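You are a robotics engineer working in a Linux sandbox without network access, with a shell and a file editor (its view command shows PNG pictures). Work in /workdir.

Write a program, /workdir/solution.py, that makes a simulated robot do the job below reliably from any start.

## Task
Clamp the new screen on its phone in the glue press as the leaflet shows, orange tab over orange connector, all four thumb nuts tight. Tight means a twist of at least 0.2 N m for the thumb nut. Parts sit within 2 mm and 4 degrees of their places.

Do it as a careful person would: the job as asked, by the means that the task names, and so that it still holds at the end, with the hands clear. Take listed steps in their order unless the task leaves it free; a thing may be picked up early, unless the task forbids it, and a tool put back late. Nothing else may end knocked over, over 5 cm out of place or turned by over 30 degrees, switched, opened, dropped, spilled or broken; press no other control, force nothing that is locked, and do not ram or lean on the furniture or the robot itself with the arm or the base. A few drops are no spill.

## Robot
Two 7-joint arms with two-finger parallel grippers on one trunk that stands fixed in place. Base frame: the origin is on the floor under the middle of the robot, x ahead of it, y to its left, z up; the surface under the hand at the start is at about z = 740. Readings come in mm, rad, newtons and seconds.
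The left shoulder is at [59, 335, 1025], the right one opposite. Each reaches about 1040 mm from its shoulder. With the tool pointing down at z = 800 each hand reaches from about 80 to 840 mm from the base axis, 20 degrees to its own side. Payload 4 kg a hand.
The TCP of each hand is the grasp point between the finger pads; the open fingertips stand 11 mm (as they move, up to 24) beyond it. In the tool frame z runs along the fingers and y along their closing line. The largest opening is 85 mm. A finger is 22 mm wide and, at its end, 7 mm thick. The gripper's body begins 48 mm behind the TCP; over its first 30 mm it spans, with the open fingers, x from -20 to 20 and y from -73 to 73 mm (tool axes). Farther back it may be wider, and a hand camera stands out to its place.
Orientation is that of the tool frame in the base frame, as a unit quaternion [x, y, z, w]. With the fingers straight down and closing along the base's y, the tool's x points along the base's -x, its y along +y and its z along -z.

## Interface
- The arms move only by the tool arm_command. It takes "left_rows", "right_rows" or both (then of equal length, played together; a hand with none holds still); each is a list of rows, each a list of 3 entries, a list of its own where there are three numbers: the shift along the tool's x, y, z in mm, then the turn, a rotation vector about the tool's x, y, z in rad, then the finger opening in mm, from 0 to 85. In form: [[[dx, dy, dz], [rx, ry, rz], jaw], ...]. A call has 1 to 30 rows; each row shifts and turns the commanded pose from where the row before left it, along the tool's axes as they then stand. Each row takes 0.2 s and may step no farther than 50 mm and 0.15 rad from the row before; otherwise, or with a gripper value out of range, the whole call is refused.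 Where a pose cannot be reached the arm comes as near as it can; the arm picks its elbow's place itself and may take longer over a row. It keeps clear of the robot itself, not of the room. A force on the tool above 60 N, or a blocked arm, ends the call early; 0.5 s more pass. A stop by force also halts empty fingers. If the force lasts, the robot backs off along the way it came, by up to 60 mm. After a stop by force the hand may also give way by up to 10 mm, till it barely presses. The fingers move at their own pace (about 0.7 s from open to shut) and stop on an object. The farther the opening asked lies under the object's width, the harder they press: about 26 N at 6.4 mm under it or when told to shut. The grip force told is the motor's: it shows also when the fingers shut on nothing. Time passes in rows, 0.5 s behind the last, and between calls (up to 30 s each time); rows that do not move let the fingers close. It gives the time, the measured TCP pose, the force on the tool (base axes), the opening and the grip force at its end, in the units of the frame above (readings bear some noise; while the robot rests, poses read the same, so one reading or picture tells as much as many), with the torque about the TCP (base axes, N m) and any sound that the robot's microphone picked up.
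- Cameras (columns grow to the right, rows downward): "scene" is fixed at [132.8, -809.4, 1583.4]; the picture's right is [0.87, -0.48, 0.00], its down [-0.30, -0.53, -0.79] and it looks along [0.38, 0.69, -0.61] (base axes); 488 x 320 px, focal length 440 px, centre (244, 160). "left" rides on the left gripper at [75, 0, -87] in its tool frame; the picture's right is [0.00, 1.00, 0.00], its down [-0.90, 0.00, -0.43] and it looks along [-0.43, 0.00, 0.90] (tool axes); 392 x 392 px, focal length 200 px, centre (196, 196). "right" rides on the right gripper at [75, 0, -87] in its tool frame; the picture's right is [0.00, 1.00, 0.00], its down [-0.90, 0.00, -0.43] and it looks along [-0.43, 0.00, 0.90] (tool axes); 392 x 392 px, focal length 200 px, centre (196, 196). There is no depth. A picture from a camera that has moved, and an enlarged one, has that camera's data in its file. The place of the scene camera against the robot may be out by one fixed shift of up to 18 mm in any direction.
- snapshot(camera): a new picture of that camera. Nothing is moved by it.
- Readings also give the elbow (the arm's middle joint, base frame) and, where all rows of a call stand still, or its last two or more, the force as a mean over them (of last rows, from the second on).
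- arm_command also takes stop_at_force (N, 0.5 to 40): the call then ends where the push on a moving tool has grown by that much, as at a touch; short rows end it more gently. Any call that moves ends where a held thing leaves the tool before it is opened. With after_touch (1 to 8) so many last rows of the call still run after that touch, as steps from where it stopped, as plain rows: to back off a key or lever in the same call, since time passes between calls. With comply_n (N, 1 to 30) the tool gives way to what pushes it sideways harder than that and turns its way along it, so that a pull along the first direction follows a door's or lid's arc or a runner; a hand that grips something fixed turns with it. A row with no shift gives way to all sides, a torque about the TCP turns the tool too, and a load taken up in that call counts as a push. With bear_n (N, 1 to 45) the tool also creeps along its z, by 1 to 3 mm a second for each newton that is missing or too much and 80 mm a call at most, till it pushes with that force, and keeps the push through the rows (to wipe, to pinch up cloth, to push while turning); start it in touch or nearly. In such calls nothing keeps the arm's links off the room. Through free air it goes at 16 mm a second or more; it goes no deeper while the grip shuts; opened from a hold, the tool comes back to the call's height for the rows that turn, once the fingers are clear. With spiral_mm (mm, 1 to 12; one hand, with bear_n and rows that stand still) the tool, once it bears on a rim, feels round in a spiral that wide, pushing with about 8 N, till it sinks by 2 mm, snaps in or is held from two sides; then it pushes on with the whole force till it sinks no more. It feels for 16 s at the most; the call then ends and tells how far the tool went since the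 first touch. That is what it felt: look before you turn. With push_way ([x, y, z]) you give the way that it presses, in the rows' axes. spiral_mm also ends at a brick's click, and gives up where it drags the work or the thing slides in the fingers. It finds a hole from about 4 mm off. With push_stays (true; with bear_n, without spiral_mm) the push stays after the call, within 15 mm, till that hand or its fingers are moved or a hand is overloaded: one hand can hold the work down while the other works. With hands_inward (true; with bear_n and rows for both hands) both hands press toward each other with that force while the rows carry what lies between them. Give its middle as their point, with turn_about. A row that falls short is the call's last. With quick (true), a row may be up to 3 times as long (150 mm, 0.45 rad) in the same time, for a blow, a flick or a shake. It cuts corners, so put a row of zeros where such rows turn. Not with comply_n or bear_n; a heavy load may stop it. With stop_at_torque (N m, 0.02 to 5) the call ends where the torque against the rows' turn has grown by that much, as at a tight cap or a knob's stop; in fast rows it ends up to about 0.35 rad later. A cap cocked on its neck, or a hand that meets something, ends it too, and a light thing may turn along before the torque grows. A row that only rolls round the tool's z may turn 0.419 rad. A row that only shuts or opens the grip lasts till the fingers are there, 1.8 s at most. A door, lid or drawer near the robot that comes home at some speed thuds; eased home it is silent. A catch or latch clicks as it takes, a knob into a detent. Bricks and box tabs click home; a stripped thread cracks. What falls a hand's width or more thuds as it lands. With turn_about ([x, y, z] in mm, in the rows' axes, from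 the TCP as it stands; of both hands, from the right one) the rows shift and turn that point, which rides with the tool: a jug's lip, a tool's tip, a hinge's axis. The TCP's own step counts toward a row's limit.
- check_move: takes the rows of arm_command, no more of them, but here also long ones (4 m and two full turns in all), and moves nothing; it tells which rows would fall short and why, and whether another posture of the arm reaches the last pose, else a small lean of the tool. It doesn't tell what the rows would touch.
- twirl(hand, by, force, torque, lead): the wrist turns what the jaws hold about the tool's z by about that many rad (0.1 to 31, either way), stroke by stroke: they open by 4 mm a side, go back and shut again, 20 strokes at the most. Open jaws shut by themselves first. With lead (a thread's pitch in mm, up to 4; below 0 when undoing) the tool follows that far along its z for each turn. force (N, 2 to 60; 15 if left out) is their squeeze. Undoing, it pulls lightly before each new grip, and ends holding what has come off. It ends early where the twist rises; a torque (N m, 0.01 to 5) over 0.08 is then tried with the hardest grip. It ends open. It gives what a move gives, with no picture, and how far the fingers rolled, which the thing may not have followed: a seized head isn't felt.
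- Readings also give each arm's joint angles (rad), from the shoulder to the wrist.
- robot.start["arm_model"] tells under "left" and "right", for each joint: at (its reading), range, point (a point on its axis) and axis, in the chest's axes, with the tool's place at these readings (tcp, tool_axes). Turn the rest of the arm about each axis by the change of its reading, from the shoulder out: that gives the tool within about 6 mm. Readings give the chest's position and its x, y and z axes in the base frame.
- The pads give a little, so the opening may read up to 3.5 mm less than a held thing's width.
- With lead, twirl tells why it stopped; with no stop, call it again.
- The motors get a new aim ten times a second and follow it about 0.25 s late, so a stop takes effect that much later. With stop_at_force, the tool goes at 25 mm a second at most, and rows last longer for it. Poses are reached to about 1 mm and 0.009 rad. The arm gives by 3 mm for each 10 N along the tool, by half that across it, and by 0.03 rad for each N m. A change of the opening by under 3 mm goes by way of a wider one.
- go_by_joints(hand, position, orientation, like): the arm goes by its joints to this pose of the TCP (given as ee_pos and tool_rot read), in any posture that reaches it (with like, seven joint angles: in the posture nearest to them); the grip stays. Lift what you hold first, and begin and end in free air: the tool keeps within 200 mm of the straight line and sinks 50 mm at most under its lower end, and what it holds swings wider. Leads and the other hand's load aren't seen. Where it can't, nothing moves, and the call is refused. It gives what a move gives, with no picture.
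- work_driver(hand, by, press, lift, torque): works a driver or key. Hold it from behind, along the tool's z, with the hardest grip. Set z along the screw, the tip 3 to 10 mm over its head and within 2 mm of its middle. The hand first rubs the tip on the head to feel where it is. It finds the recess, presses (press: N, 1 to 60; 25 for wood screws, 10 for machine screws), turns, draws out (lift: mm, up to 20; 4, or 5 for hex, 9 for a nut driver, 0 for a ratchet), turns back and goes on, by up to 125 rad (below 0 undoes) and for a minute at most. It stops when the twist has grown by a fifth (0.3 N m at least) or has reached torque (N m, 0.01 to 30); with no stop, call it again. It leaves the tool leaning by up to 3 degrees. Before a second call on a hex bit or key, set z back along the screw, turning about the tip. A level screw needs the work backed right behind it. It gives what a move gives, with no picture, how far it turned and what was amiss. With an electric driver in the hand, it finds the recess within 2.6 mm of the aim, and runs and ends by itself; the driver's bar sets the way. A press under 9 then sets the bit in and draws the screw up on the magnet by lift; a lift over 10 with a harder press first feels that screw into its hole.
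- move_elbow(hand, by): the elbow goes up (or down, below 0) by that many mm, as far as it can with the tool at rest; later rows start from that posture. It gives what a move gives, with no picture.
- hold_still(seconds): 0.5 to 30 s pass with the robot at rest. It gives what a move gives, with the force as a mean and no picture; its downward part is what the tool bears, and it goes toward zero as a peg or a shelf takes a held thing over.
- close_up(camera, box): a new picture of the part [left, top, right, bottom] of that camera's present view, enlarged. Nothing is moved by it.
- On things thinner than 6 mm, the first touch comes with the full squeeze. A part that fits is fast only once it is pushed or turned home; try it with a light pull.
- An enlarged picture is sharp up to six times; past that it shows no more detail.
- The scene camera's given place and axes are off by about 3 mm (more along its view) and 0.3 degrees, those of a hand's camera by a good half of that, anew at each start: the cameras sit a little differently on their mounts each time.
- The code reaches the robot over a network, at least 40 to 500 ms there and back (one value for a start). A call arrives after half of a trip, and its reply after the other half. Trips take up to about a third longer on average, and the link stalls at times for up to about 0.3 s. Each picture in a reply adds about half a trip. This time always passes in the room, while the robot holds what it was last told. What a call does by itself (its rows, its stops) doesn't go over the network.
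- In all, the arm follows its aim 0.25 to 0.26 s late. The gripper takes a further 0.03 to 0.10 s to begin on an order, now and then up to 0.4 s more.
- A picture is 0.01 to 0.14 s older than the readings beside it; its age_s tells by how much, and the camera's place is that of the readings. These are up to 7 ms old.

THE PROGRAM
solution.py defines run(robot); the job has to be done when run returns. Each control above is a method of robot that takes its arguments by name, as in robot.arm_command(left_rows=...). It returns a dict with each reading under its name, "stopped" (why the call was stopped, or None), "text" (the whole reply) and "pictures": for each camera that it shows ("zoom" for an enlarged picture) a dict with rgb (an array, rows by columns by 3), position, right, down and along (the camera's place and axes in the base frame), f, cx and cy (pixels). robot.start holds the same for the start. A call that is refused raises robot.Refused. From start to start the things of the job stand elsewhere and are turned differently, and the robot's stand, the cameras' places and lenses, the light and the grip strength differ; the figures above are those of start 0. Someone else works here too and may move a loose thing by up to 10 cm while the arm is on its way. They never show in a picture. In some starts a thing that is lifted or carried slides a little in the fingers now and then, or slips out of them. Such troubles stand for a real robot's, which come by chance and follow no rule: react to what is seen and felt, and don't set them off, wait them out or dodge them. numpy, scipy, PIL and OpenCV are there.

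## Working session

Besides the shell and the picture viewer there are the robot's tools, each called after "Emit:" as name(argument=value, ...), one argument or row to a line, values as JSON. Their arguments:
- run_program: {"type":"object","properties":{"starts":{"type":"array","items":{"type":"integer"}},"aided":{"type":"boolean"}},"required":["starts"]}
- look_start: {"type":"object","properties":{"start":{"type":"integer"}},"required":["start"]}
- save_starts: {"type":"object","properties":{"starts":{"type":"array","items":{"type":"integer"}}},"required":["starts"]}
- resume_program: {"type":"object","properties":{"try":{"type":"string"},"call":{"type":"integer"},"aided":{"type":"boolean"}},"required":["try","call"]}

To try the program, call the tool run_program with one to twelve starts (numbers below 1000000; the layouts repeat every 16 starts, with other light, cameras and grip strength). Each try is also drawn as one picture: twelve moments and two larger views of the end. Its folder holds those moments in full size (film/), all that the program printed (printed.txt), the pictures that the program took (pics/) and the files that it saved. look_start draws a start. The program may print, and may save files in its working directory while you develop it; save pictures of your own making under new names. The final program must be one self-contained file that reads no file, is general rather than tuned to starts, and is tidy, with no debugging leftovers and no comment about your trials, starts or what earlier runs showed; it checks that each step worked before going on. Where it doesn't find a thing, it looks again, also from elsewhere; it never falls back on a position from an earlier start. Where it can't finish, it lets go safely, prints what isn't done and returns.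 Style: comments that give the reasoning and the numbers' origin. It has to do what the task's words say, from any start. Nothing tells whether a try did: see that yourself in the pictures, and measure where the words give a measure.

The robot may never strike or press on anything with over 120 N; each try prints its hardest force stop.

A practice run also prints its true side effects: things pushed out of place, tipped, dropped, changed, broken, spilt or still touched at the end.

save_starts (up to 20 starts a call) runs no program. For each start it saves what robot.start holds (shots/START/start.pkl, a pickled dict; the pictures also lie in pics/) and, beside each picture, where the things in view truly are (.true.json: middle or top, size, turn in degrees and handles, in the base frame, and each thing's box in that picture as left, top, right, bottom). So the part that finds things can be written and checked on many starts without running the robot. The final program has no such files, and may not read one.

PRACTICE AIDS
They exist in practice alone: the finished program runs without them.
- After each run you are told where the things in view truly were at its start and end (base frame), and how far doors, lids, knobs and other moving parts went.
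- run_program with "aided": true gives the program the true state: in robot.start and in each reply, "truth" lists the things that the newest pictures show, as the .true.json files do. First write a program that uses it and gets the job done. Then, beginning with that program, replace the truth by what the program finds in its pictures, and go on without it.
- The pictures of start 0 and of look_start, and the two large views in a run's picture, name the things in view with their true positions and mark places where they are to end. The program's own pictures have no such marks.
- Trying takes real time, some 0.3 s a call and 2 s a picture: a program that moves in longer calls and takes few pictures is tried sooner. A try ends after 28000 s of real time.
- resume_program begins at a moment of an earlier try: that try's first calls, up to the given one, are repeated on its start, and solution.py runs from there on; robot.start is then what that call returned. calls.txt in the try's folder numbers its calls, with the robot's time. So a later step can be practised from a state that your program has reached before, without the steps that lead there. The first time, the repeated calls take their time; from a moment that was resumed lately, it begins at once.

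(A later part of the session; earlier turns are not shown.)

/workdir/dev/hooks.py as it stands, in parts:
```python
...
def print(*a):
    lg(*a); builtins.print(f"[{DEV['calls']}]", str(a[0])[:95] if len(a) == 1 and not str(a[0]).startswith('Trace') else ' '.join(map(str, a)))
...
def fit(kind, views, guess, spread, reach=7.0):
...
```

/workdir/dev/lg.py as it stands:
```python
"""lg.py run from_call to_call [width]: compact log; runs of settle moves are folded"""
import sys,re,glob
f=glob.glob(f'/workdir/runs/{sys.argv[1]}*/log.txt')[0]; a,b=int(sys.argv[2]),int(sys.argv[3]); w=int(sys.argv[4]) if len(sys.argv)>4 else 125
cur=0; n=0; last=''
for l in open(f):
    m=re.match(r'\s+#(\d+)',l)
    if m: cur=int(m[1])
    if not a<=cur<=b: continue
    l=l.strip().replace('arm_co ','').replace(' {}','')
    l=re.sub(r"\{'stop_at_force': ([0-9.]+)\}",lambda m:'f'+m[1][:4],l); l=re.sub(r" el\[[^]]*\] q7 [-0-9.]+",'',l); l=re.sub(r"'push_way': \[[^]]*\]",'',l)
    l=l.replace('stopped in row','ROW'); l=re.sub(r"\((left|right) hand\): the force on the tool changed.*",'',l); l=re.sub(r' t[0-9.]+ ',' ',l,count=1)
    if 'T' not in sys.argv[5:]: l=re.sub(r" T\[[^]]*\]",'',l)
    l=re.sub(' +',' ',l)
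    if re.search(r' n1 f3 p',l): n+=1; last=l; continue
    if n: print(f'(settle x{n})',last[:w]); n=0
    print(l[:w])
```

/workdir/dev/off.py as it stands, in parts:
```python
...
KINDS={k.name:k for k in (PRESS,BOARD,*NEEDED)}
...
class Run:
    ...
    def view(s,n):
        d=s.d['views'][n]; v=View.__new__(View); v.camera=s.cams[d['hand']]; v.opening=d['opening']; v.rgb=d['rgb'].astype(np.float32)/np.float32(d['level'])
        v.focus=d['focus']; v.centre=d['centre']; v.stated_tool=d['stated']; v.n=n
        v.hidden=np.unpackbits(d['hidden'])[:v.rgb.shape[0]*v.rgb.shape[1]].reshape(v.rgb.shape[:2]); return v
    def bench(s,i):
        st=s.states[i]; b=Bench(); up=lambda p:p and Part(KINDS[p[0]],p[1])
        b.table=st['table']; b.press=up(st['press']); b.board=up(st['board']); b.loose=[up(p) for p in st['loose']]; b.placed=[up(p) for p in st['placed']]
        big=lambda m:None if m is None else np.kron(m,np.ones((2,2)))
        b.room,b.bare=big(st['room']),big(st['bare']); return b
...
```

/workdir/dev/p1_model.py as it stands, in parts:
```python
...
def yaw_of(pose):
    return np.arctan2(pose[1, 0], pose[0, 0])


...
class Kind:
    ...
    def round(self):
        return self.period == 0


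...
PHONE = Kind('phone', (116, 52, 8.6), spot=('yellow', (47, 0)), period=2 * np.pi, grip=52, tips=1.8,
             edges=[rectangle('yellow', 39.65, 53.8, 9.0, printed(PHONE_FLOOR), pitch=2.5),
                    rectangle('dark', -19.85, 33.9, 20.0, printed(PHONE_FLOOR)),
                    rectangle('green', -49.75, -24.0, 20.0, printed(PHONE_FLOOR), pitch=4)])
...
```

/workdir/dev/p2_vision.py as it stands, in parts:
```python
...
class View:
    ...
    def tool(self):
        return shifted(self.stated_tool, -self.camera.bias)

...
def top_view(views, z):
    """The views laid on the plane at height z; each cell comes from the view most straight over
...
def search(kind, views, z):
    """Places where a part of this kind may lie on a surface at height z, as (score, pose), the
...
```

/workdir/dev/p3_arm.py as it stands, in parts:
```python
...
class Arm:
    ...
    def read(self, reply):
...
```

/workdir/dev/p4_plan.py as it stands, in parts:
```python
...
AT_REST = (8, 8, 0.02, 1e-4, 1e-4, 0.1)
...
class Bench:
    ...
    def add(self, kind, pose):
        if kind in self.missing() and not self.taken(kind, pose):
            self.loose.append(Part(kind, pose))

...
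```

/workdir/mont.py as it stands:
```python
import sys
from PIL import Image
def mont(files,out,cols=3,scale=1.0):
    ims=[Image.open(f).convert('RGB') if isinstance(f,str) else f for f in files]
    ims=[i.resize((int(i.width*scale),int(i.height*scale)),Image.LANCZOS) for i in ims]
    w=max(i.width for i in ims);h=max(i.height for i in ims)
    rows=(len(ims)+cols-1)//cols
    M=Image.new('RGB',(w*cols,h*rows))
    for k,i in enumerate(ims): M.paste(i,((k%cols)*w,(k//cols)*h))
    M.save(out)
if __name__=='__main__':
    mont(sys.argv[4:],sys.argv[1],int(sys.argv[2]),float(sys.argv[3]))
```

```bash
cd /workdir; grep -n "TROUBLE\|^== 1[3-9]" runs/017_start37/log.txt | cut -c1-200; python3 dev/lg.py 017_start37 395 470 120 | grep -v "^fit .* v\[[0-9]*,"| cut -c1-130 | head -90
```

```text
531:== 13 set the nuts on the studs call 420 t 688 real 949 cpu 66
546:  TROUBLE the right arm was stopped in row 7 (right hand): the held thing left the tool; the commanded pose is now the measured one call 430
567:== 13 set the nuts on the studs call 442 t 723 real 992 cpu 71
836:== 14 set the nuts on the studs call 704 t 1101 real 1499 cpu 80
860:== 15 run the nuts down call 723 t 1139 real 1545 cpu 82
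1010:== 16 run the nuts down call 872 t 1419 real 1863 cpu 84
1058:== 17 run the nuts down call 919 t 1540 real 2016 cpu 85
1105:== 18 run the nuts down call 965 t 1663 real 2158 cpu 86
1207:== 19 tighten the nuts call 1066 t 1873 real 2399 cpu 87
#395 l n8 f3.0 p[769.8 93.1 827.3] w25.4 g26.1 F[ 0.3 -0.2 1.1] ROW 6 
#396 l n20 {'bear_n': 4, } p[771.4 96.5 827. ] w25.4 g26.3 F[2.8 1.1 3.1]
#397 l n13 {'stop_at_force': np.float64(10.1)} p[771.4 96.5 827. ] w25.4 g26.2 F[ 0.9 -0.3 0. ] ROW 12 
#398 l n1 p[770. 96.2 827.1] w36.1 g0.1 F[ 0.4 0.1 -0.4]
-> thumb nut [-44. 46.5 48.78] [771.71 94.17 800.5 ] yaw -90.08 tilt [0. 0.]
== 12 set the nuts on the studs call 398 t 645 real 897 cpu 63
plan thumb nut [ 775.47 -210.75] right cost 2.10 lean 20 hold [ 1. -3.72 28.64] rolls 3.24 3.85
plan thumb nut [ 672.41 -299.39] right cost 6.08 lean 20 hold [-3.72 -1. 28.64] rolls 1.78 3.85
plan thumb nut [ 560.53 -255.9 ] right cost 5.68 lean 20 hold [-1. -3.72 28.64] rolls 2.73 3.85
#399 l n2 p[770.1 96.4 874.5] w36.1 g0.0 F[-1. 0.1 -0.8]
#400 l n6 p[561.5 244.8 943.9] w36.1 g0.1 F[ 0. 0.1 -0.3]
#401 l n5 p[387.2 368.5 997.7] w36.1 g0.1 F[-0.6 0.4 0. ]
#402 r n12 p[ 769.4 -210. 873.3] w35.9 g0.0 F[ 0. -0.5 -0.3]
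fit thumb nut v[403] [ 775.02 -210.91 739.73] yaw -90.08 tilt [-0. 0.] share 0.75 moved [ 0.16 -0.44 0. ]
fit thumb nut v[403] [ 775.65 -210.05 740.89] yaw -90.01 tilt [-2.23 -3.67] share 0.77 moved [-0.7 0.19 1.16]
plan thumb nut [ 775.02 -210.91] right cost 2.09 lean 20 hold [ 1. -3.72 28.64] rolls 3.24 3.85
#404 r n18 f6.0 p[ 769.5 -211.6 787.8] w35.9 g0.1 F[ 0.4 -0.4 0.8]
fit thumb nut v[405] [ 775.15 -210.3 739.69] yaw -90.08 tilt [0. 0.01] share 0.83 moved [-0.13 -0.02 -0.03]
#406 r n7 f4 p[ 770.6 -211.2 770. ] w35.9 g0.0 F[-0.8 0.7 -0.9]
(settle x2) #408 r n1 f3 p[ 771.8 -211.1 768.6] w35.9 g0.0 F[-0.2 -0.7 -0.2]
#409 r n1 p[ 771.7 -211.2 768.7] w25.5 g26.4 F[ 0. -0.3 -0.6]
#410 r n2 p[ 770.2 -211.5 857.3] w25.5 g26.3 F[-0.3 0.2 -1.5]
#411 r n7 p[770.1 3. 856.7] w25.5 g26.1 F[ 0.2 -0.1 0.5]
fit thumb nut v[412] [771.34 6.51 827.55] yaw -39.46 tilt [-0.2 0.16] share 1.00 moved [-0.34 -0.21 -0.1 ]
#413 r n5 f6.0 p[770.2 3.2 835.1] w25.5 g26.0 F[-0.5 -0.1 -0.1]
fit thumb nut v[414] [771.67 6.32 806.48] yaw -39.48 tilt [-0.13 0.2 ] share 1.00 moved [-0. 0. 0.]
#415 r n1 f6.0 p[770.4 3.3 834.5] w25.5 g26.3 F[-0.3 -0.9 -0.9]
(settle x1) #416 r n1 f3 p[770.4 3.1 834.3] w25.5 g26.5 F[ 0.2 -0.3 0.1]
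#417 r n8 f3.0 p[770.5 3. 829.4] w25.5 g26.5 F[ 1.5 -0.6 0.7] ROW 6 
#418 r n19 {'bear_n': 4, } p[768.8 7.3 829.1] w25.4 g25.8 F[ 1.1 -1.5 3.7]
#419 r n13 {'stop_at_force': np.float64(10.7)} p[768.8 7.3 829.1] w25.4 g25.5 F[ 3.3 -0.1 0. ] ROW 13 
#420 r n1 p[768. 7.8 829.2] w36.7 g0.0 F[-0.1 0.6 -0.5]
-> thumb nut [44. 46.5 48.42] [771.59 6.17 800.14] yaw -90.08 tilt [0. 0.]
== 13 set the nuts on the studs call 420 t 688 real 949 cpu 66
plan thumb nut [ 672.41 -299.39] right cost 5.01 lean 10 hold [-1.73 -0.46 27.86] rolls 1.78 3.85
plan thumb nut [ 560.53 -255.9 ] right cost 4.65 lean 10 hold [-0.46 -1.73 27.86] rolls 2.73 3.84
#421 r n2 p[767.2 7.3 874.4] w36.7 g0.0 F[ 0. -0.5 0. ]
#422 r n8 p[ 561.1 -255.4 872.8] w36.7 g0.0 F[ 0.4 0.2 -0.5]
fit thumb nut v[423] [ 560.02 -256.55 739.73] yaw -90.08 tilt [-0. -0.] share 0.98 moved [ 0.65 -0.5 -0. ]
plan thumb nut [ 560.02 -256.55] right cost 4.64 lean 10 hold [-0.46 -1.73 27.86] rolls 2.73 3.84
#424 r n18 f6.0 p[ 557.7 -257.3 785.4] w36.7 g0.1 F[ 0.7 -0.2 0.5]
fit thumb nut v[425] [ 560.2 -256.04 739.74] yaw -90.08 tilt [0. 0.01] share 0.98 moved [-0.19 0.07 0.02]
#426 r n6 f4 p[ 557.3 -256.2 767.8] w36.7 g0.0 F[ 0.4 -1.6 0.5]
(settle x1) #427 r n1 f3 p[ 558.2 -255.5 767.2] w36.7 g0.1 F[ 0. -0.1 -0.5]
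#428 r n1 p[ 558.2 -255.5 767.2] w25.7 g26.5 F[-0.2 -0.7 0.6]
#429 r n2 p[ 558.6 -254.8 857.4] w25.1 g24.3 F[-0.4 -0.1 -0.9]
#430 r n11 p[615.7 -87.2 856. ] w16.9 g0.0 F[-0.9 1.7 0.1] ROW 7 (right hand): the held thing left the tool; the command
TROUBLE the right arm was ROW 7 (right hand): the held thing left the tool; the commanded pose is now the measured one c
set the nuts on the studs: the right arm was ROW 7 (right hand): the held thing left the tool; the commanded pose is now
#431 r n1 p[616.1 -90.5 857.1] w24.8 g0.1 F[ 0.4 0.7 -0.2]
#432 r n1 p[616.7 -90.4 874.2] w60.1 g0.1 F[-0.6 -0.4 0.4]
#433 r n8 p[ 633.3 -316.5 1040.7] w60.1 g0.0 F[ 0. 0. -0.5]
#436 r n8 p[ 348.3 -480.9 1000.8] w60.1 g0.3 F[ 0.4 -0.4 0.2]
#437 l n19 p[ 632.9 -22.2 1036.5] w59.6 g0.2 F[-0.9 0.2 -0.3]
#440 l n7 p[ 635.5 273.9 1040. ] w59.6 g0.1 F[0.3 0.6 0.4]
== 13 set the nuts on the studs call 442 t 723 real 992 cpu 71
plan thumb nut [ 570.39 -222.34] right cost 3.38 lean 10 hold [-0. -1.79 27.86] rolls 2.93 3.84
plan thumb nut [ 671.96 -299.8 ] right cost 5.26 lean 10 hold [ 1.27 -1.27 27.86] rolls 3.88 3.84
#443 l n6 p[391.3 372. 999.2] w59.6 g0.0 F[-0.4 -0.1 0.1]
#444 r n9 p[ 566.5 -224.7 873.1] w36.2 g0.0 F[ 0.3 -0.9 0.1]
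fit thumb nut v[445] [ 570.02 -222.39 739.73] yaw -90.08 tilt [ 0. -0.] share 0.94 moved [ 0.05 -0.37 -0. ]
plan thumb nut [ 570.02 -222.39] right cost 3.20 lean 10 hold [-0. -1.79 27.86] rolls 2.93 3.84
#446 r n18 f6.0 p[ 568.9 -224.4 787.7] w36.2 g0.1 F[-0.5 0.7 -0.2]
fit thumb nut v[447] [ 570.12 -221.75 739.71] yaw -90.08 tilt [0. 0.01] share 0.90 moved [-0.27 0.03 -0.02]
#448 r n7 f4 p[ 568.9 -223.5 768.5] w36.2 g0.1 F[-1.1 -0.5 -0.6]
(settle x5) #453 r n1 f3 p[ 567.8 -222.4 768.5] w36.2 g0.2 F[-0.4 0.6 0. ]
#454 r n1 p[ 567.8 -222.3 768.3] w25.7 g26.4 F[-0.3 -0.3 0.5]
#455 r n2 p[ 568.7 -224.8 856.3] w25.2 g25.3 F[-1. 0.6 -0.5]
#456 r n10 p[678. 93. 857.5] w25.2 g25.8 F[-0.3 0.9 -0.6]
fit thumb nut v[457] [678.22 95.66 829.56] yaw -15.69 tilt [ 0.18 -0.1 ] share 0.89 moved [0.09 0.07 0.43]
#458 r n5 f6.0 p[678.8 91.4 834.1] w25.2 g25.2 F[ 0.6 -0.9 0.5]
fit thumb nut v[459] [678.96 93.82 806.3 ] yaw -15.16 tilt [ 0.23 -0.04] share 1.00 moved [-0.02 0.2 0.34]
#460 r n1 f6.0 p[678.6 91.5 831.7] w25.2 g25.1 F[-0.6 -0.5 0.1]
#461 r n7 f3.0 p[677.2 90.3 829.2] w24.0 g26.1 F[-1.4 -0.1 -1.5] ROW 4 
#462 r n20 {'bear_n': 4, } p[674.7 95.7 829. ] w24.0 g25.9 F[-6.1 -2.9 3.3]
#463 r n13 {'stop_at_force': np.float64(10.3)} p[674.7 95.5 828.9] w24.0 g26.3 F[-1.9 1.4 -8. ]
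#464 r n1 p[674.7 95.5 829. ] w24.0 g25.7 F[-1.2 3.7 -8.9]
fit thumb nut v[465] [678.61 93.76 799.93] yaw -115.42 tilt [0.03 0.05] share 1.00 moved [-0.03 1.33 -0.97]
#466 r n13 f6.0 p[676.2 92.4 829.9] w24.0 g25.8 F[-0.7 1.6 -2.8] ROW 10 
#467 r n5 f3 p[676.4 91.7 829.8] w24.0 g25.7 F[ 0.6 -0.1 -0.8] ROW 5 
#468 r n2 f3 p[676.8 91.2 829.8] w24.0 g26.2 F[ 0. 0.5 -0.6] ROW 2 
```

```bash
cd /workdir; python3 dev/lg.py 017_start37 468 704 110 | grep -v " f3 p" | cut -c1-120 | head -70
```

```text
#491 r n4 f3.0 p[676.9 90.4 829.8] w24.0 g26.1 F[-0.9 -0.2 -0.3] ROW 4 
#492 r n20 {'bear_n': 4, } p[674.8 95.4 829.6] w24.0 g25.9 F[0. 0.9 3.3]
#493 r n13 {'stop_at_force': np.float64(10.3)} p[674.9 95.4 829.6] w24.0 g26.3 F[ 1.3 2.5 -7.9]
#494 r n1 p[674.9 95.5 829.6] w24.0 g26.0 F[ 2.6 2.5 -9.5]
fit thumb nut v[495] [678.55 93.72 800.2 ] yaw -115.26 tilt [0.32 0.16] share 1.00 moved [-0.02 -0.01 -0.49]
#496 r n13 f6.0 p[675. 94.9 829.6] w24.0 g26.1 F[ 0.2 1.5 -4.8] ROW 3 
#521 r n4 f3.0 p[676.9 90.2 830. ] w24.0 g26.2 F[0.8 0.1 0.9] ROW 4 
#522 r n20 {'bear_n': 4, } p[674.9 95.7 829.5] w24.0 g26.2 F[-4.3 -4.3 4. ]
#523 r n13 {'stop_at_force': np.float64(11.0)} p[674.7 95.6 829.5] w24.0 g26.3 F[-3. -2. -8.2]
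#524 r n1 p[674.8 95.7 829.5] w24.0 g26.0 F[ 0.5 -0.4 -7.9]
fit thumb nut v[525] [678.57 93.79 800.25] yaw -115.29 tilt [-0.24 0.61] share 1.00 moved [ 0.01 -0.1 -0.36]
#526 r n13 f6.0 p[675. 95.1 830. ] w24.0 g26.0 F[-1.5 -0.3 -3.5] ROW 3 
#551 r n4 f3.0 p[677. 90.6 830.6] w24.0 g25.3 F[ 0.2 0.1 -0.6] ROW 4 
#552 r n20 {'bear_n': 4, } p[675. 95.5 830.1] w24.0 g26.5 F[-3.3 -3. 2.7]
#553 r n13 {'stop_at_force': np.float64(9.7)} p[674.8 95.4 830.1] w24.0 g26.0 F[ 2.4 1.2 -8.3]
#554 r n1 p[674.9 95.5 830.1] w24.0 g26.4 F[ 2.6 1.7 -8.6]
fit thumb nut v[555] [678.24 93.93 799.96] yaw -115.29 tilt [0.12 0.1 ] share 1.00 moved [-0.01 -0.05 -0.36]
#556 r n13 f6.0 p[675. 95. 830.4] w24.0 g25.5 F[ 0.7 -0.7 -4.6] ROW 3 
#581 r n4 f3.0 p[676.9 90.6 830.9] w24.0 g26.3 F[ 0.4 0.2 -0.3] ROW 4 
#582 r n20 {'bear_n': 4, } p[674.9 95.4 830.8] w24.0 g26.2 F[ 0. -2.1 4.3]
#583 r n13 {'stop_at_force': np.float64(11.3)} p[675. 95.3 830.8] w24.0 g25.4 F[ 3.2 -1.1 -8.3]
#584 r n1 p[675. 95.3 830.8] w24.0 g25.5 F[ 2.7 0.9 -8.2]
fit thumb nut v[585] [678.48 93.73 800.01] yaw -112.59 tilt [0.38 0.6 ] share 0.97 moved [-0.05 -0.03 -0.68]
#586 r n12 f6.0 p[676.7 90.4 831.7] w24.0 g26.4 F[ 6.3 1.1 -10.7]
#611 r n4 f3.0 p[676.7 90.4 831.7] w24.0 g26.2 F[-1.4 -1.6 0.2]
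#612 r n20 {'bear_n': 4, } p[675. 95.6 831.5] w24.0 g25.9 F[-5.4 -2.8 2.5]
#613 r n13 {'stop_at_force': np.float64(9.5)} p[675.1 95.7 831.5] w24.0 g26.0 F[-2.5 0.3 -7.4]
#614 r n1 p[674.9 95.5 831.6] w24.0 g25.9 F[ 4. 4.8 -9.4]
fit thumb nut v[615] [678.46 93.87 799.94] yaw -112.85 tilt [0.36 0.01] share 0.97 moved [ 0.01 0.18 -0.73]
#616 r n12 f6.0 p[675.2 94.8 831.8] w24.0 g26.5 F[-2.7 1.5 -3.2] ROW 3 
#641 r n4 f3.0 p[676.9 90.7 832.6] w24.0 g25.8 F[-3.2 0.5 -1.7] ROW 4 
#642 r n20 {'bear_n': 4, } p[674.8 95.3 832.2] w24.0 g26.3 F[-1.6 0.1 3.7]
#643 r n13 {'stop_at_force': np.float64(10.7)} p[674.8 95.2 832.2] w24.0 g26.2 F[ 1.4 3.8 -7.2]
#644 r n1 p[674.9 95.2 832.3] w24.0 g26.5 F[ 1.9 3.6 -9.7]
fit thumb nut v[645] [678.52 93.83 800.13] yaw -113.12 tilt [0.4 0.24] share 1.00 moved [ 0. -0.04 -0.57]
#646 r n12 f6.0 p[675.7 93.2 832.9] w24.0 g25.8 F[-0.1 0.8 0.2] ROW 8 
#671 r n4 f3.0 p[676.8 90.4 833. ] w24.0 g25.7 F[-0.3 -0.3 -0.6] ROW 4 
#672 r n20 {'bear_n': 4, } p[674.8 95.7 832.5] w24.0 g26.2 F[-4.4 -3.7 3.3]
#673 r n13 {'stop_at_force': np.float64(10.3)} p[674.9 95.7 832.5] w24.0 g25.3 F[ 1.7 -1.7 -7.8]
#674 r n1 p[674.7 95.6 832.6] w24.0 g26.1 F[ 5.4 0.9 -8.9]
fit thumb nut v[675] [678.39 93.97 800.06] yaw -112.65 tilt [0.11 0.17] share 1.00 moved [ 0.01 0.04 -0.61]
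#676 r n12 f6.0 p[677.1 90.4 833.7] w24.0 g26.0 F[ 4.4 -0.4 -8.9]
#701 r n4 f3.0 p[677. 90.4 833.8] w24.0 g26.3 F[ 3.3 -1.8 -8.3]
#702 r n20 {'bear_n': 4, } p[674.6 95.4 833.5] w24.0 g26.1 F[-5.1 -5.4 2.8]
#703 r n13 {'stop_at_force': np.float64(9.8)} p[674.7 95.2 833.6] w24.0 g25.7 F[-1.8 -3. -3.4] ROW 12 
#704 r n1 p[674.7 95.6 834. ] w36.1 g0.1 F[ 0. 0.1 -0.2]
-> thumb nut [-44. -46.5 49.1] [678.71 94.3 800.83] yaw -90.08 tilt [0. 0.]
== 14 set the nuts on the studs call 704 t 1101 real 1499 cpu 80
plan thumb nut [ 671.96 -299.8 ] right cost 2.90 lean 0 hold [ 0. 0. 26.31] rolls 3.88 3.84
```

```bash
cd /workdir; python3 dev/lg.py 017_start37 723 872 130 T | grep -v "settle\| n1 p" | cut -c1-135 | head -70
```

```text
-> thumb nut [ 44. -46.5 48.24] [678.59 6.3 799.97] yaw -90.08 tilt [0. 0.]
== 15 run the nuts down call 723 t 1139 real 1545 cpu 82
#724 r n2 p[678.8 6.8 875.4] w35.9 g0.0 F[-0.3 -0.3 -0.4] T[ 0.04 -0.02 0. ]
#725 r n14 p[ 351.7 -480.4 997.9] w35.9 g0.2 F[ 0.5 -0.4 0.5] T[0.01 0. 0.02]
#726 l n13 p[772. 6.7 877.5] w36.3 g0.0 F[ 0.7 -0.2 -0.3] T[ 0.02 -0.02 0.03]
#727 l n10 f6.0 p[771.4 7.1 827. ] w35.9 g0.0 F[ 0.4 -0.1 -0.8] T[ 0. -0.01 -0.01]
#736 l n12 {'stop_at_torque': 0.12} p[771.7 6.7 826. ] w25.7 g20.5 F[ 1.8 -2.8 0.4] T[-0.03 0. 0.01]
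#738 l n12 p[771.8 5.9 824.6] w36.3 g0.1 F[ 0.4 0.6 -0.4] T[ 0.02 -0.01 0.03]
#741 l n12 {'stop_at_torque': 0.12} p[771.9 6.3 825.7] w26.0 g21.4 F[-1.4 -1.6 0.3] T[0.02 0. 0.01]
#743 l n12 p[771.6 6.1 826.3] w36.2 g0.2 F[-0.8 0. 0.6] T[0.01 0.02 0. ]
#745 l n12 {'stop_at_torque': 0.12} p[771.9 6.1 825.8] w26.0 g20.9 F[ 0.2 -0.7 0.5] T[ 0.03 -0.04 0.01]
#747 l n12 p[772.2 5.6 825.8] w35.9 g0.2 F[ 0.6 0.1 -0.7] T[-0.01 0.02 0. ]
#752 l n12 {'stop_at_torque': 0.12} p[771.7 6.3 825.4] w25.2 g16.0 F[ 3.4 -2.8 0.1] T[-0.1 -0.11 0.01]
#754 l n12 p[771.6 7.3 825.7] w36.4 g0.1 F[-0.8 -1. -0.4] T[0.01 0. 0.03]
#758 l n12 {'stop_at_torque': 0.12} p[771.8 6.4 824.1] w24.1 g15.3 F[ 3. -1.4 0.5] T[-0.01 0.02 0.04]
#760 l n12 p[770.3 6.2 824.1] w36.1 g0.0 F[ 0.7 0.3 -0.1] T[-0.01 0.02 0.04]
#765 l n12 {'stop_at_torque': 0.12} p[771.9 5.5 824.5] w23.8 g14.1 F[ 3.5 -2.6 -0.1] T[0. 0.03 0.04]
#767 l n12 p[771.1 5.4 825.1] w36.5 g0.1 F[ 0.4 0.9 -0.5] T[0.01 0.04 0. ]
#774 l n12 {'stop_at_torque': 0.12} p[771.7 5.6 823.3] w23.9 g16.2 F[ 4.3 -4.4 -0.5] T[-0.04 -0.06 0.01]
#776 l n12 p[770.9 6.4 824.3] w36.3 g0.0 F[ 0.7 0.3 -0.8] T[-0.01 -0.01 0.03]
#779 l n12 {'stop_at_torque': 0.12} p[771.5 6.7 824.6] w24.5 g16.1 F[0.1 1.9 1.8] T[ 0.05 0.01 -0.02]
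#781 l n12 p[771.1 6.2 825.2] w36.8 g0.0 F[ 0.3 -0.4 0.1] T[-0.03 -0.05 -0.01]
#785 l n12 {'stop_at_torque': 0.12} p[771.6 6.8 822.6] w24.2 g14.4 F[ 2.3 -0.2 -0.5] T[-0.02 0.05 -0.01]
#787 l n12 p[771.2 5.8 822.8] w35.7 g0.1 F[ 0. 0.1 -0.3] T[0.03 0. 0.01]
#791 l n12 {'stop_at_torque': 0.12} p[771.6 7.3 823.4] w24.1 g15.5 F[ 1.5 -0.9 -0.1] T[-0.05 -0.03 0.02]
#793 l n12 p[771. 6. 823.3] w36.3 g0.0 F[ 0.4 -0.1 0. ] T[0. 0.04 0.01]
#801 l n12 {'stop_at_torque': 0.12} p[771.8 6.6 823.6] w23.9 g16.1 F[ 0.9 -3.7 -0.4] T[ 0.04 -0.09 0.03]
#803 l n12 p[772.2 6.2 824.9] w36.4 g0.1 F[ 0. -0.3 -0.3] T[-0.01 -0.02 0.05]
#806 l n12 {'stop_at_torque': 0.12} p[771.5 7. 822.8] w24.0 g15.8 F[ 3.9 0.7 -1.7] T[-0.02 0.04 0.02]
#808 l n12 p[771.5 5.7 822.3] w36.3 g0.1 F[ 1. 0. -0.3] T[-0.01 -0.01 0.01]
#811 l n12 {'stop_at_torque': 0.12} p[771.5 7. 823.1] w23.9 g13.6 F[ 4.1 -3.4 -0.2] T[-0.07 0.05 -0.02]
#813 l n12 p[771. 5.9 822.1] w36.4 g0.0 F[ 1.1 0.4 -0.9] T[ 0.01 0. -0.02]
#821 l n12 {'stop_at_torque': 0.12} p[771.6 7. 822.5] w24.8 g14.0 F[ 0.7 2.2 -0.4] T[ 0.02 0.01 -0.05]
#823 l n12 p[771.6 6.2 823.3] w36.4 g0.0 F[0. 0.4 0. ] T[-0.06 0. -0.03]
#825 l n12 {'stop_at_torque': 0.12} p[771.7 7. 822.7] w23.9 g16.0 F[-1.7 -0.4 -0.5] T[-0.11 0.15 -0.01]
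#827 l n12 p[771.4 4.9 823.4] w36.5 g0.1 F[ 0.1 0.5 -0.5] T[-0.02 -0.01 0.03]
#835 l n12 {'stop_at_torque': 0.12} p[771.5 7.3 822.1] w24.2 g13.9 F[ 1.8 1.9 -0.1] T[-0.02 -0.02 -0.03]
#837 l n12 p[770.7 4.9 822.6] w36.3 g0.0 F[0.6 0.4 0.4] T[-0.02 0. -0.02]
#842 l n12 {'stop_at_torque': 0.12} p[771.5 7.1 821.5] w24.6 g13.4 F[3.2 1.3 0.3] T[0.04 0.07 0.02]
#844 l n12 p[771. 5.7 821. ] w36.3 g0.0 F[-0.4 -0.1 -0.3] T[ 0.01 -0.01 -0.02]
#847 l n12 {'stop_at_torque': 0.12} p[771.6 7. 821. ] w23.9 g16.1 F[1. 1.9 0.3] T[ 0.13 -0.01 -0.02]
#849 l n12 p[771.5 6.4 821.6] w36.6 g0.1 F[-0.2 -0.5 0.8] T[-0.01 0.02 0.01]
#851 l n12 {'stop_at_torque': 0.12} p[771.7 7. 821.1] w23.9 g15.8 F[-1.5 2.1 -0.5] T[ 0.06 -0.04 0.01]
#853 l n12 p[770.9 6. 822.3] w36.5 g0.1 F[-0.4 0.8 -0.4] T[ 0.02 -0.01 0.04]
#859 l n12 {'stop_at_torque': 0.12} p[771.7 6.8 821. ] w24.0 g15.7 F[-1. -1.9 -0.1] T[ 0.04 -0.12 0.01]
#861 l n12 p[769.8 5.8 820.8] w36.2 g0.1 F[-0.6 0.9 1.1] T[ 0.03 -0.05 0.03]
#865 l n12 {'stop_at_torque': 0.12} p[772.1 4.9 821.2] w24.0 g15.7 F[ 6.2 -4.6 0. ] T[-0.07 0.03 0.03]
#867 l n12 p[771.3 6.2 821.2] w36.5 g0.1 F[ 1.1 -0.2 1. ] T[0.01 0.01 0.02]
#869 l n12 {'stop_at_torque': 0.12} p[772.4 5.8 821.1] w23.7 g16.2 F[ 1.4 -0.4 0.6] T[-0.17 0.06 -0.08] ROW 8 (left hand): the tor
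fit thumb nut v[872] [772.32 6.27 793.15] yaw -90.08 tilt [0. 0.] share 0.98 moved [-0.1 0.74 -1.17]
== 16 run the nuts down call 872 t 1419 real 1863 cpu 84
```

```bash
cd /workdir; ls shots | tr '\n' ' '; ls runs/017_start45 shots/0 shots/0/pics; head -c 1200 shots/0/pics/*scene.true.json; echo; tail -c 1500 runs/017_start45/printed.txt
```

```text
0 1 10 11 12 13 14 15 2 3 4 5 6 7 8 9 runs/017_start45:
calls.txt
film
film.png
log.pkl
log.txt
pics
printed.txt
solution.py

shots/0:
pics
start.pkl

shots/0/pics:
000_left.json
000_left.png
000_left.true.json
000_right.json
000_right.png
000_right.true.json
000_scene.json
000_scene.png
000_scene.true.json
{"time_s": 0.0, "things": [{"name": "phone mould", "centre": [782.0, 179.0, 748.0], "size": [126.0, 60.0, 10.0], "yaw": -89.0, "tilt": 3, "foot_top_z": [740.0, 756.0], "box": [249, 129, 285, 157]}, {"name": "open phone", "centre": [640.0, 315.0, 757.0], "size": [116.0, 52.0, 8.0], "yaw": -90.0, "tilt": 0, "foot_top_z": [753.0, 761.0], "box": [196, 122, 224, 144]}, {"name": "replacement screen", "centre": [550.0, 316.0, 754.0], "size": [113.0, 49.0, 3.0], "yaw": -90.0, "tilt": 0, "foot_top_z": [753.0, 756.0], "box": [172, 130, 199, 151]}, {"name": "pressure pad", "centre": [549.0, 129.0, 744.0], "size": [112.0, 48.0, 9.0], "yaw": 171.0, "tilt": 0, "foot_top_z": [740.0, 749.0], "box": [189, 165, 229, 184]}, {"name": "press plate", "centre": [683.0, -119.0, 756.0], "size": [132.0, 120.0, 32.0], "yaw": -100.0, "tilt": 0, "foot_top_z": [740.0, 772.0], "box": [263, 189, 323, 231]}, {"name": "rubber buffer", "centre": [592.0, -8.0, 745.0], "size": [18.0, 18.0, 10.0], "yaw": -31.0, "tilt": 0, "foot_top_z": [740.0, 750.0], "box": [240, 193, 247, 199]}, {"name": "rubber buffer", "centre": [546.0, 4.0, 745.0], "size": [18.0, 18.0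, 10.0], "yaw": 49.0, "tilt": 0, "foot_top_z": [740.0, 750.0], "
[47] put the mould into the press: the left arm was stopped in row 9 (left hand): the held thing lef
[126] screen off [-0.26 -0.58] 0.1
[137] astray 1.1 [-0.31  0.17 -0.76]
[358] put the buffers on the studs: the rubber buffer does not go into its place
[417] set the nuts on the studs: the thumb nut has been moved
[777] The screen is clamped on its phone, with all four thumb nuts tight.
[777] END call 777 t 1275 real 1772
```

```bash
cd /workdir; cat > dev/t14.py <<'E'
exec(open('/workdir/dev/off.py').read().split("if __name__")[0])
import re,json
rows=[]
for dname in sorted(glob.glob('/workdir/runs/017_*')):
    name=dname.split('/')[-1]; s=int(name.split('start')[1]); r=Run(name)
    tr=json.load(open(f'/workdir/shots/{s%16}/pics/000_scene.true.json'))['things']
    last={}; R={}
    pos={}
    for l in open(dname+'/log.txt'):
        m=re.match(r'\s+#(\d+) t\S+ \S+ ([lr]) .* p\[([^]]*)\]',l)
        if m: pos[int(m[1])]=(m[2],np.array(m[3].split(),float))
    cal=r.states[1]['arms']
    for h,a in zip(('left','right'),cal): r.cams[h].bias=a['cam']['bias']
    done=set()
    for l in r.log:
        if l['kind'] in('rubber buffer','thumb nut','pressure pad') and tuple(l['spread'])==AT_REST and len(l['views'])<=2 and l['share']>.8:
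            n=l['views'][-1]
            if n in done or n-1 not in pos: continue
            done.add(n)
            v=r.view(n); p,sh=fit(KINDS[l['kind']],[v],l['pose'],AT_REST,2)
            t=[np.array(x['centre']) for x in tr if x['name']==l['kind']]
            if not t: continue
            e=min((p[:2,3]-c[:2] for c in t),key=np.linalg.norm)
            if np.linalg.norm(e)<2 and sh>.8 and p[2,3]<742:
                d=v.tool[:3,3]-pos[n-1][1]
                rows.append((s,pos[n-1][0]=='l',len(l['views']),*e,*d))
rows=np.array(rows); np.save('/tmp/rows.npy',rows); print(len(rows))
for k in (1,2):
  q=rows[rows[:,2]==k]
  for a in (0,1):
    e,d=q[:,3+a],q[:,5+a]; print(k,'axis',a,'sd e',e.std().round(2),'mean',e.mean().round(2),'sd d',d.std().round(2),'slope',np.polyfit(d,e,1).round(2),'sd e-d',(e-d).std().round(2))
for s in np.unique(rows[:,0]):
  for h in (1,0):
    q=rows[(rows[:,0]==s)&(rows[:,1]==h)]
    if len(q)>2: print(int(s),'LR'[1-h],len(q),'e',q[:,3:5].mean(0),q[:,3:5].std(0),'d',q[:,5:].mean(0),q[:,5:].std(0))
E
python3 dev/t14.py
```

```text
198
1 axis 0 sd e 0.37 mean 0.07 sd d 0.34 slope [0.25 0.04] sd e-d 0.44
1 axis 1 sd e 0.46 mean -0.16 sd d 0.43 slope [ 0.52 -0.1 ] sd e-d 0.45
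2 axis 0 sd e 0.41 mean 0.16 sd d 0.27 slope [0.22 0.13] sd e-d 0.46
2 axis 1 sd e 0.4 mean 0.01 sd d 0.31 slope [0.53 0.04] sd e-d 0.39
32 L 12 e [-0.08 -0.17] [0.36 0.26] d [-0.09 -0.21 -0.09] [0.31 0.25 0.22]
32 R 4 e [-0.13 -0.01] [0.15 0.43] d [-0.16 -0.27  0.12] [0.18 0.16 0.22]
33 L 14 e [0.11 0.13] [0.18 0.3 ] d [ 0.04 -0.11 -0.17] [0.22 0.35 0.5 ]
33 R 4 e [0.29 0.16] [0.18 0.31] d [ 0.07  0.04 -0.04] [0.15 0.05 0.36]
35 L 11 e [ 0.27 -0.35] [0.45 0.35] d [ 0.18 -0.13  0.01] [0.24 0.23 0.44]
35 R 6 e [0.44 0.02] [0.21 0.53] d [-0.05  0.09 -0.24] [0.15 0.17 0.15]
36 L 6 e [0.04 0.02] [0.46 0.31] d [-0.    0.14  0.01] [0.14 0.28 0.3 ]
36 R 12 e [0.21 0.04] [0.39 0.27] d [0.23 0.01 0.02] [0.35 0.25 0.2 ]
37 L 10 e [0.54 0.23] [0.23 0.26] d [ 0.26  0.15 -0.07] [0.33 0.51 0.24]
37 R 6 e [0.05 0.37] [0.28 0.31] d [0.44 0.67 0.15] [0.31 0.19 0.18]
38 L 8 e [-0.07 -0.66] [0.24 0.38] d [ 0.13 -0.81 -0.33] [0.24 0.09 0.3 ]
38 R 10 e [-0.02 -0.24] [0.32 0.26] d [-0.01 -0.45  0.11] [0.14 0.33 0.32]
39 L 9 e [ 0.4  -0.19] [0.33 0.42] d [ 0.13 -0.21  0.18] [0.18 0.32 0.29]
39 R 4 e [ 0.07 -0.81] [0.25 0.59] d [ 0.15 -0.28  0.4 ] [0.22 0.48 0.12]
40 L 4 e [0.46 0.03] [0.32 0.23] d [ 0.26 -0.08 -0.39] [0.38 0.44 0.46]
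40 R 12 e [-0.08 -0.14] [0.35 0.3 ] d [ 0.17  0.16 -0.18] [0.4  0.36 0.4 ]
43 L 4 e [ 0.19 -0.34] [0.07 0.22] d [-0.03 -0.16  0.28] [0.04 0.06 0.2 ]
43 R 12 e [-0.03  0.24] [0.26 0.33] d [ 0.12 -0.16  0.26] [0.3  0.23 0.36]
44 L 14 e [-0.01 -0.29] [0.36 0.3 ] d [0.39 0.03 0.09] [0.4  0.32 0.36]
45 R 14 e [-0.13 -0.37] [0.37 0.34] d [ 0.13 -0.18 -0.06] [0.2  0.24 0.17]
46 L 10 e [0.25 0.33] [0.3  0.45] d [-0.06 -0.05 -0.21] [0.17 0.2  0.18]
46 R 8 e [0.38 0.37] [0.49 0.17] d [0.19 0.14 0.31] [0.35 0.22 0.17]
```

```bash
cd /workdir; sed -n 120,235p runs/017_start35/log.txt | grep -i "phone\|TROUBLE\|#8[5-9]" | cut -c1-170
```

```text
    #85 t164.2 arm_co l n2 {} p[557.5 362.2 839.1] w52.1 g33.6 F[ 0.6 -0.7  0.4] T[0.01 0.01 0.01] el[ 322.  384. 1351.] q7 1.606  
    #86 t166.4 arm_co l n7 {} p[609.5 152.5 839.6] w42.8 g0.1 F[-2.  -2.1  0.1] T[ 0.18 -0.14 -0.01] el[ 364.  265. 1308.] q7 1.19 stopped in row 7 (left hand): the held 
  TROUBLE the left arm was stopped in row 7 (left hand): the held thing left the tool; the commanded pose is now the measured one call 86
put the phone into the mould: the left arm was stopped in row 7 (left hand): the held thing left the tool; the commanded pose is now the measured one
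    #87 t167.7 arm_co l n1 {} p[610.6 156.4 839. ] w50.9 g0.0 F[-0.2 -0.5  0.3] T[ 0.03 -0.02 -0.02] el[ 368.  268. 1306.] q7 1.192  
    #88 t169.2 arm_co l n1 {} p[610.4 155.4 861.2] w60.1 g0.0 F[ 0.3 -0.6 -1. ] T[-0.02  0.    0.05] el[ 360.  270. 1318.] q7 1.194  
    #89 t174.4 arm_co l n22 {} p[ 635.2  277.  1041.3] w60.1 g0.0 F[ 0.2 -0.8  0.1] T[0.03 0.03 0.01] el[ 323.  244. 1343.] q7 -1.454  
== 2 put the phone into the mould call 98 t 189 real 389 cpu 73
  TROUBLE no phone is found call 98
put the phone into the mould: no phone is found
   fit phone v[105, 106, 109] [573.34 293.82 752.72] yaw -116.72 tilt [ 0. -0.] share 0.41 moved [ 0.49 -0.05 -0.  ]
   fit phone v[105, 106, 109] [574.04 297.07 749.  ] yaw -116.60 tilt [-2.63 -7.03] share 0.91 moved [-2.74 -0.85 -3.72]
== 2 put the phone into the mould call 109 t 233 real 448 cpu 91
   plan phone [574.04 297.07] left cost -0.37 lean 0 hold [-0.    0.   22.32] rolls 1.18 1.95
   fit phone v[111] [573.29 294.76 752.72] yaw -117.93 tilt [-0. -0.] share 0.52 moved [ 2.4   0.37 -0.  ]
   fit phone v[111] [574.19 297.27 748.42] yaw -117.92 tilt [ 1.39 -8.89] share 1.00 moved [-0.17  0.06 -0.61]
   plan phone [574.19 297.27] left cost -0.03 lean 0 hold [-10.     0.    22.32] rolls 1.14 1.94
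   fit phone v[111, 114] [573.17 294.77 752.72] yaw -117.91 tilt [ 0. -0.] share 0.48 moved [ 2.69  0.27 -0.  ]
   fit phone v[111, 114] [574.14 297.25 748.63] yaw -117.89 tilt [ 1.44 -8.69] share 1.00 moved [ 0.02 -0.06  0.2 ]
   fit phone v[114] [574.14 297.34 748.59] yaw -117.88 tilt [ 1.42 -8.7 ] share 1.00 moved [-0.07 -0.03 -0.05]
```

```bash
cd /workdir; cat > dev/t15.py <<'E'
exec(open('/workdir/dev/off.py').read().split("if __name__")[0])
r=Run('017_start35'); print([n for n in r.d['views'] if 88<n<111])
b=r.bench(2)
for ns in ([90,91,93,94,97,98],[101,102,105,106,108,109]):
  ns=[n for n in range(ns[0]-1,ns[-1]+1) if n in r.d['views']]
  vs=[r.view(n) for n in ns]; print(ns)
  for z in (752.7,740):
    print(z,[(round(s,2),p[:2,3],round(np.degrees(yaw_of(p)))) for s,p in search(PHONE,vs,z)[:3]])
  t=top_view(vs,750); im=(255*np.clip(t*.8,0,1)**.8).astype(np.uint8)[240:460,660:900]
  Image.fromarray(im).resize((720,660)).save(f'/workdir/pics/t15_{ns[0]}.png'); last=ns[0]
mont([Image.open(f) for f in sorted(glob.glob('/workdir/pics/t15_*.png'))],'/workdir/pics/m1.png',2,1)
E
rm -f pics/t15_*; python3 dev/t15.py
```

```text
[90, 91, 93, 94, 97, 98, 101, 102, 105, 106, 108, 109]
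[90, 91, 93, 94, 97, 98]
752.7 [(np.float64(0.36), array([575.34, 296.88]), -117)]
740 [(np.float64(0.4), array([572.32, 295.35]), -117)]
[101, 102, 105, 106, 108, 109]
752.7 [(np.float64(0.58), array([573.6 , 294.23]), -116)]
740 [(np.float64(0.46), array([576.2 , 294.27]), -121), (np.float64(0.36), array([617.,   8.]), -90)]
```

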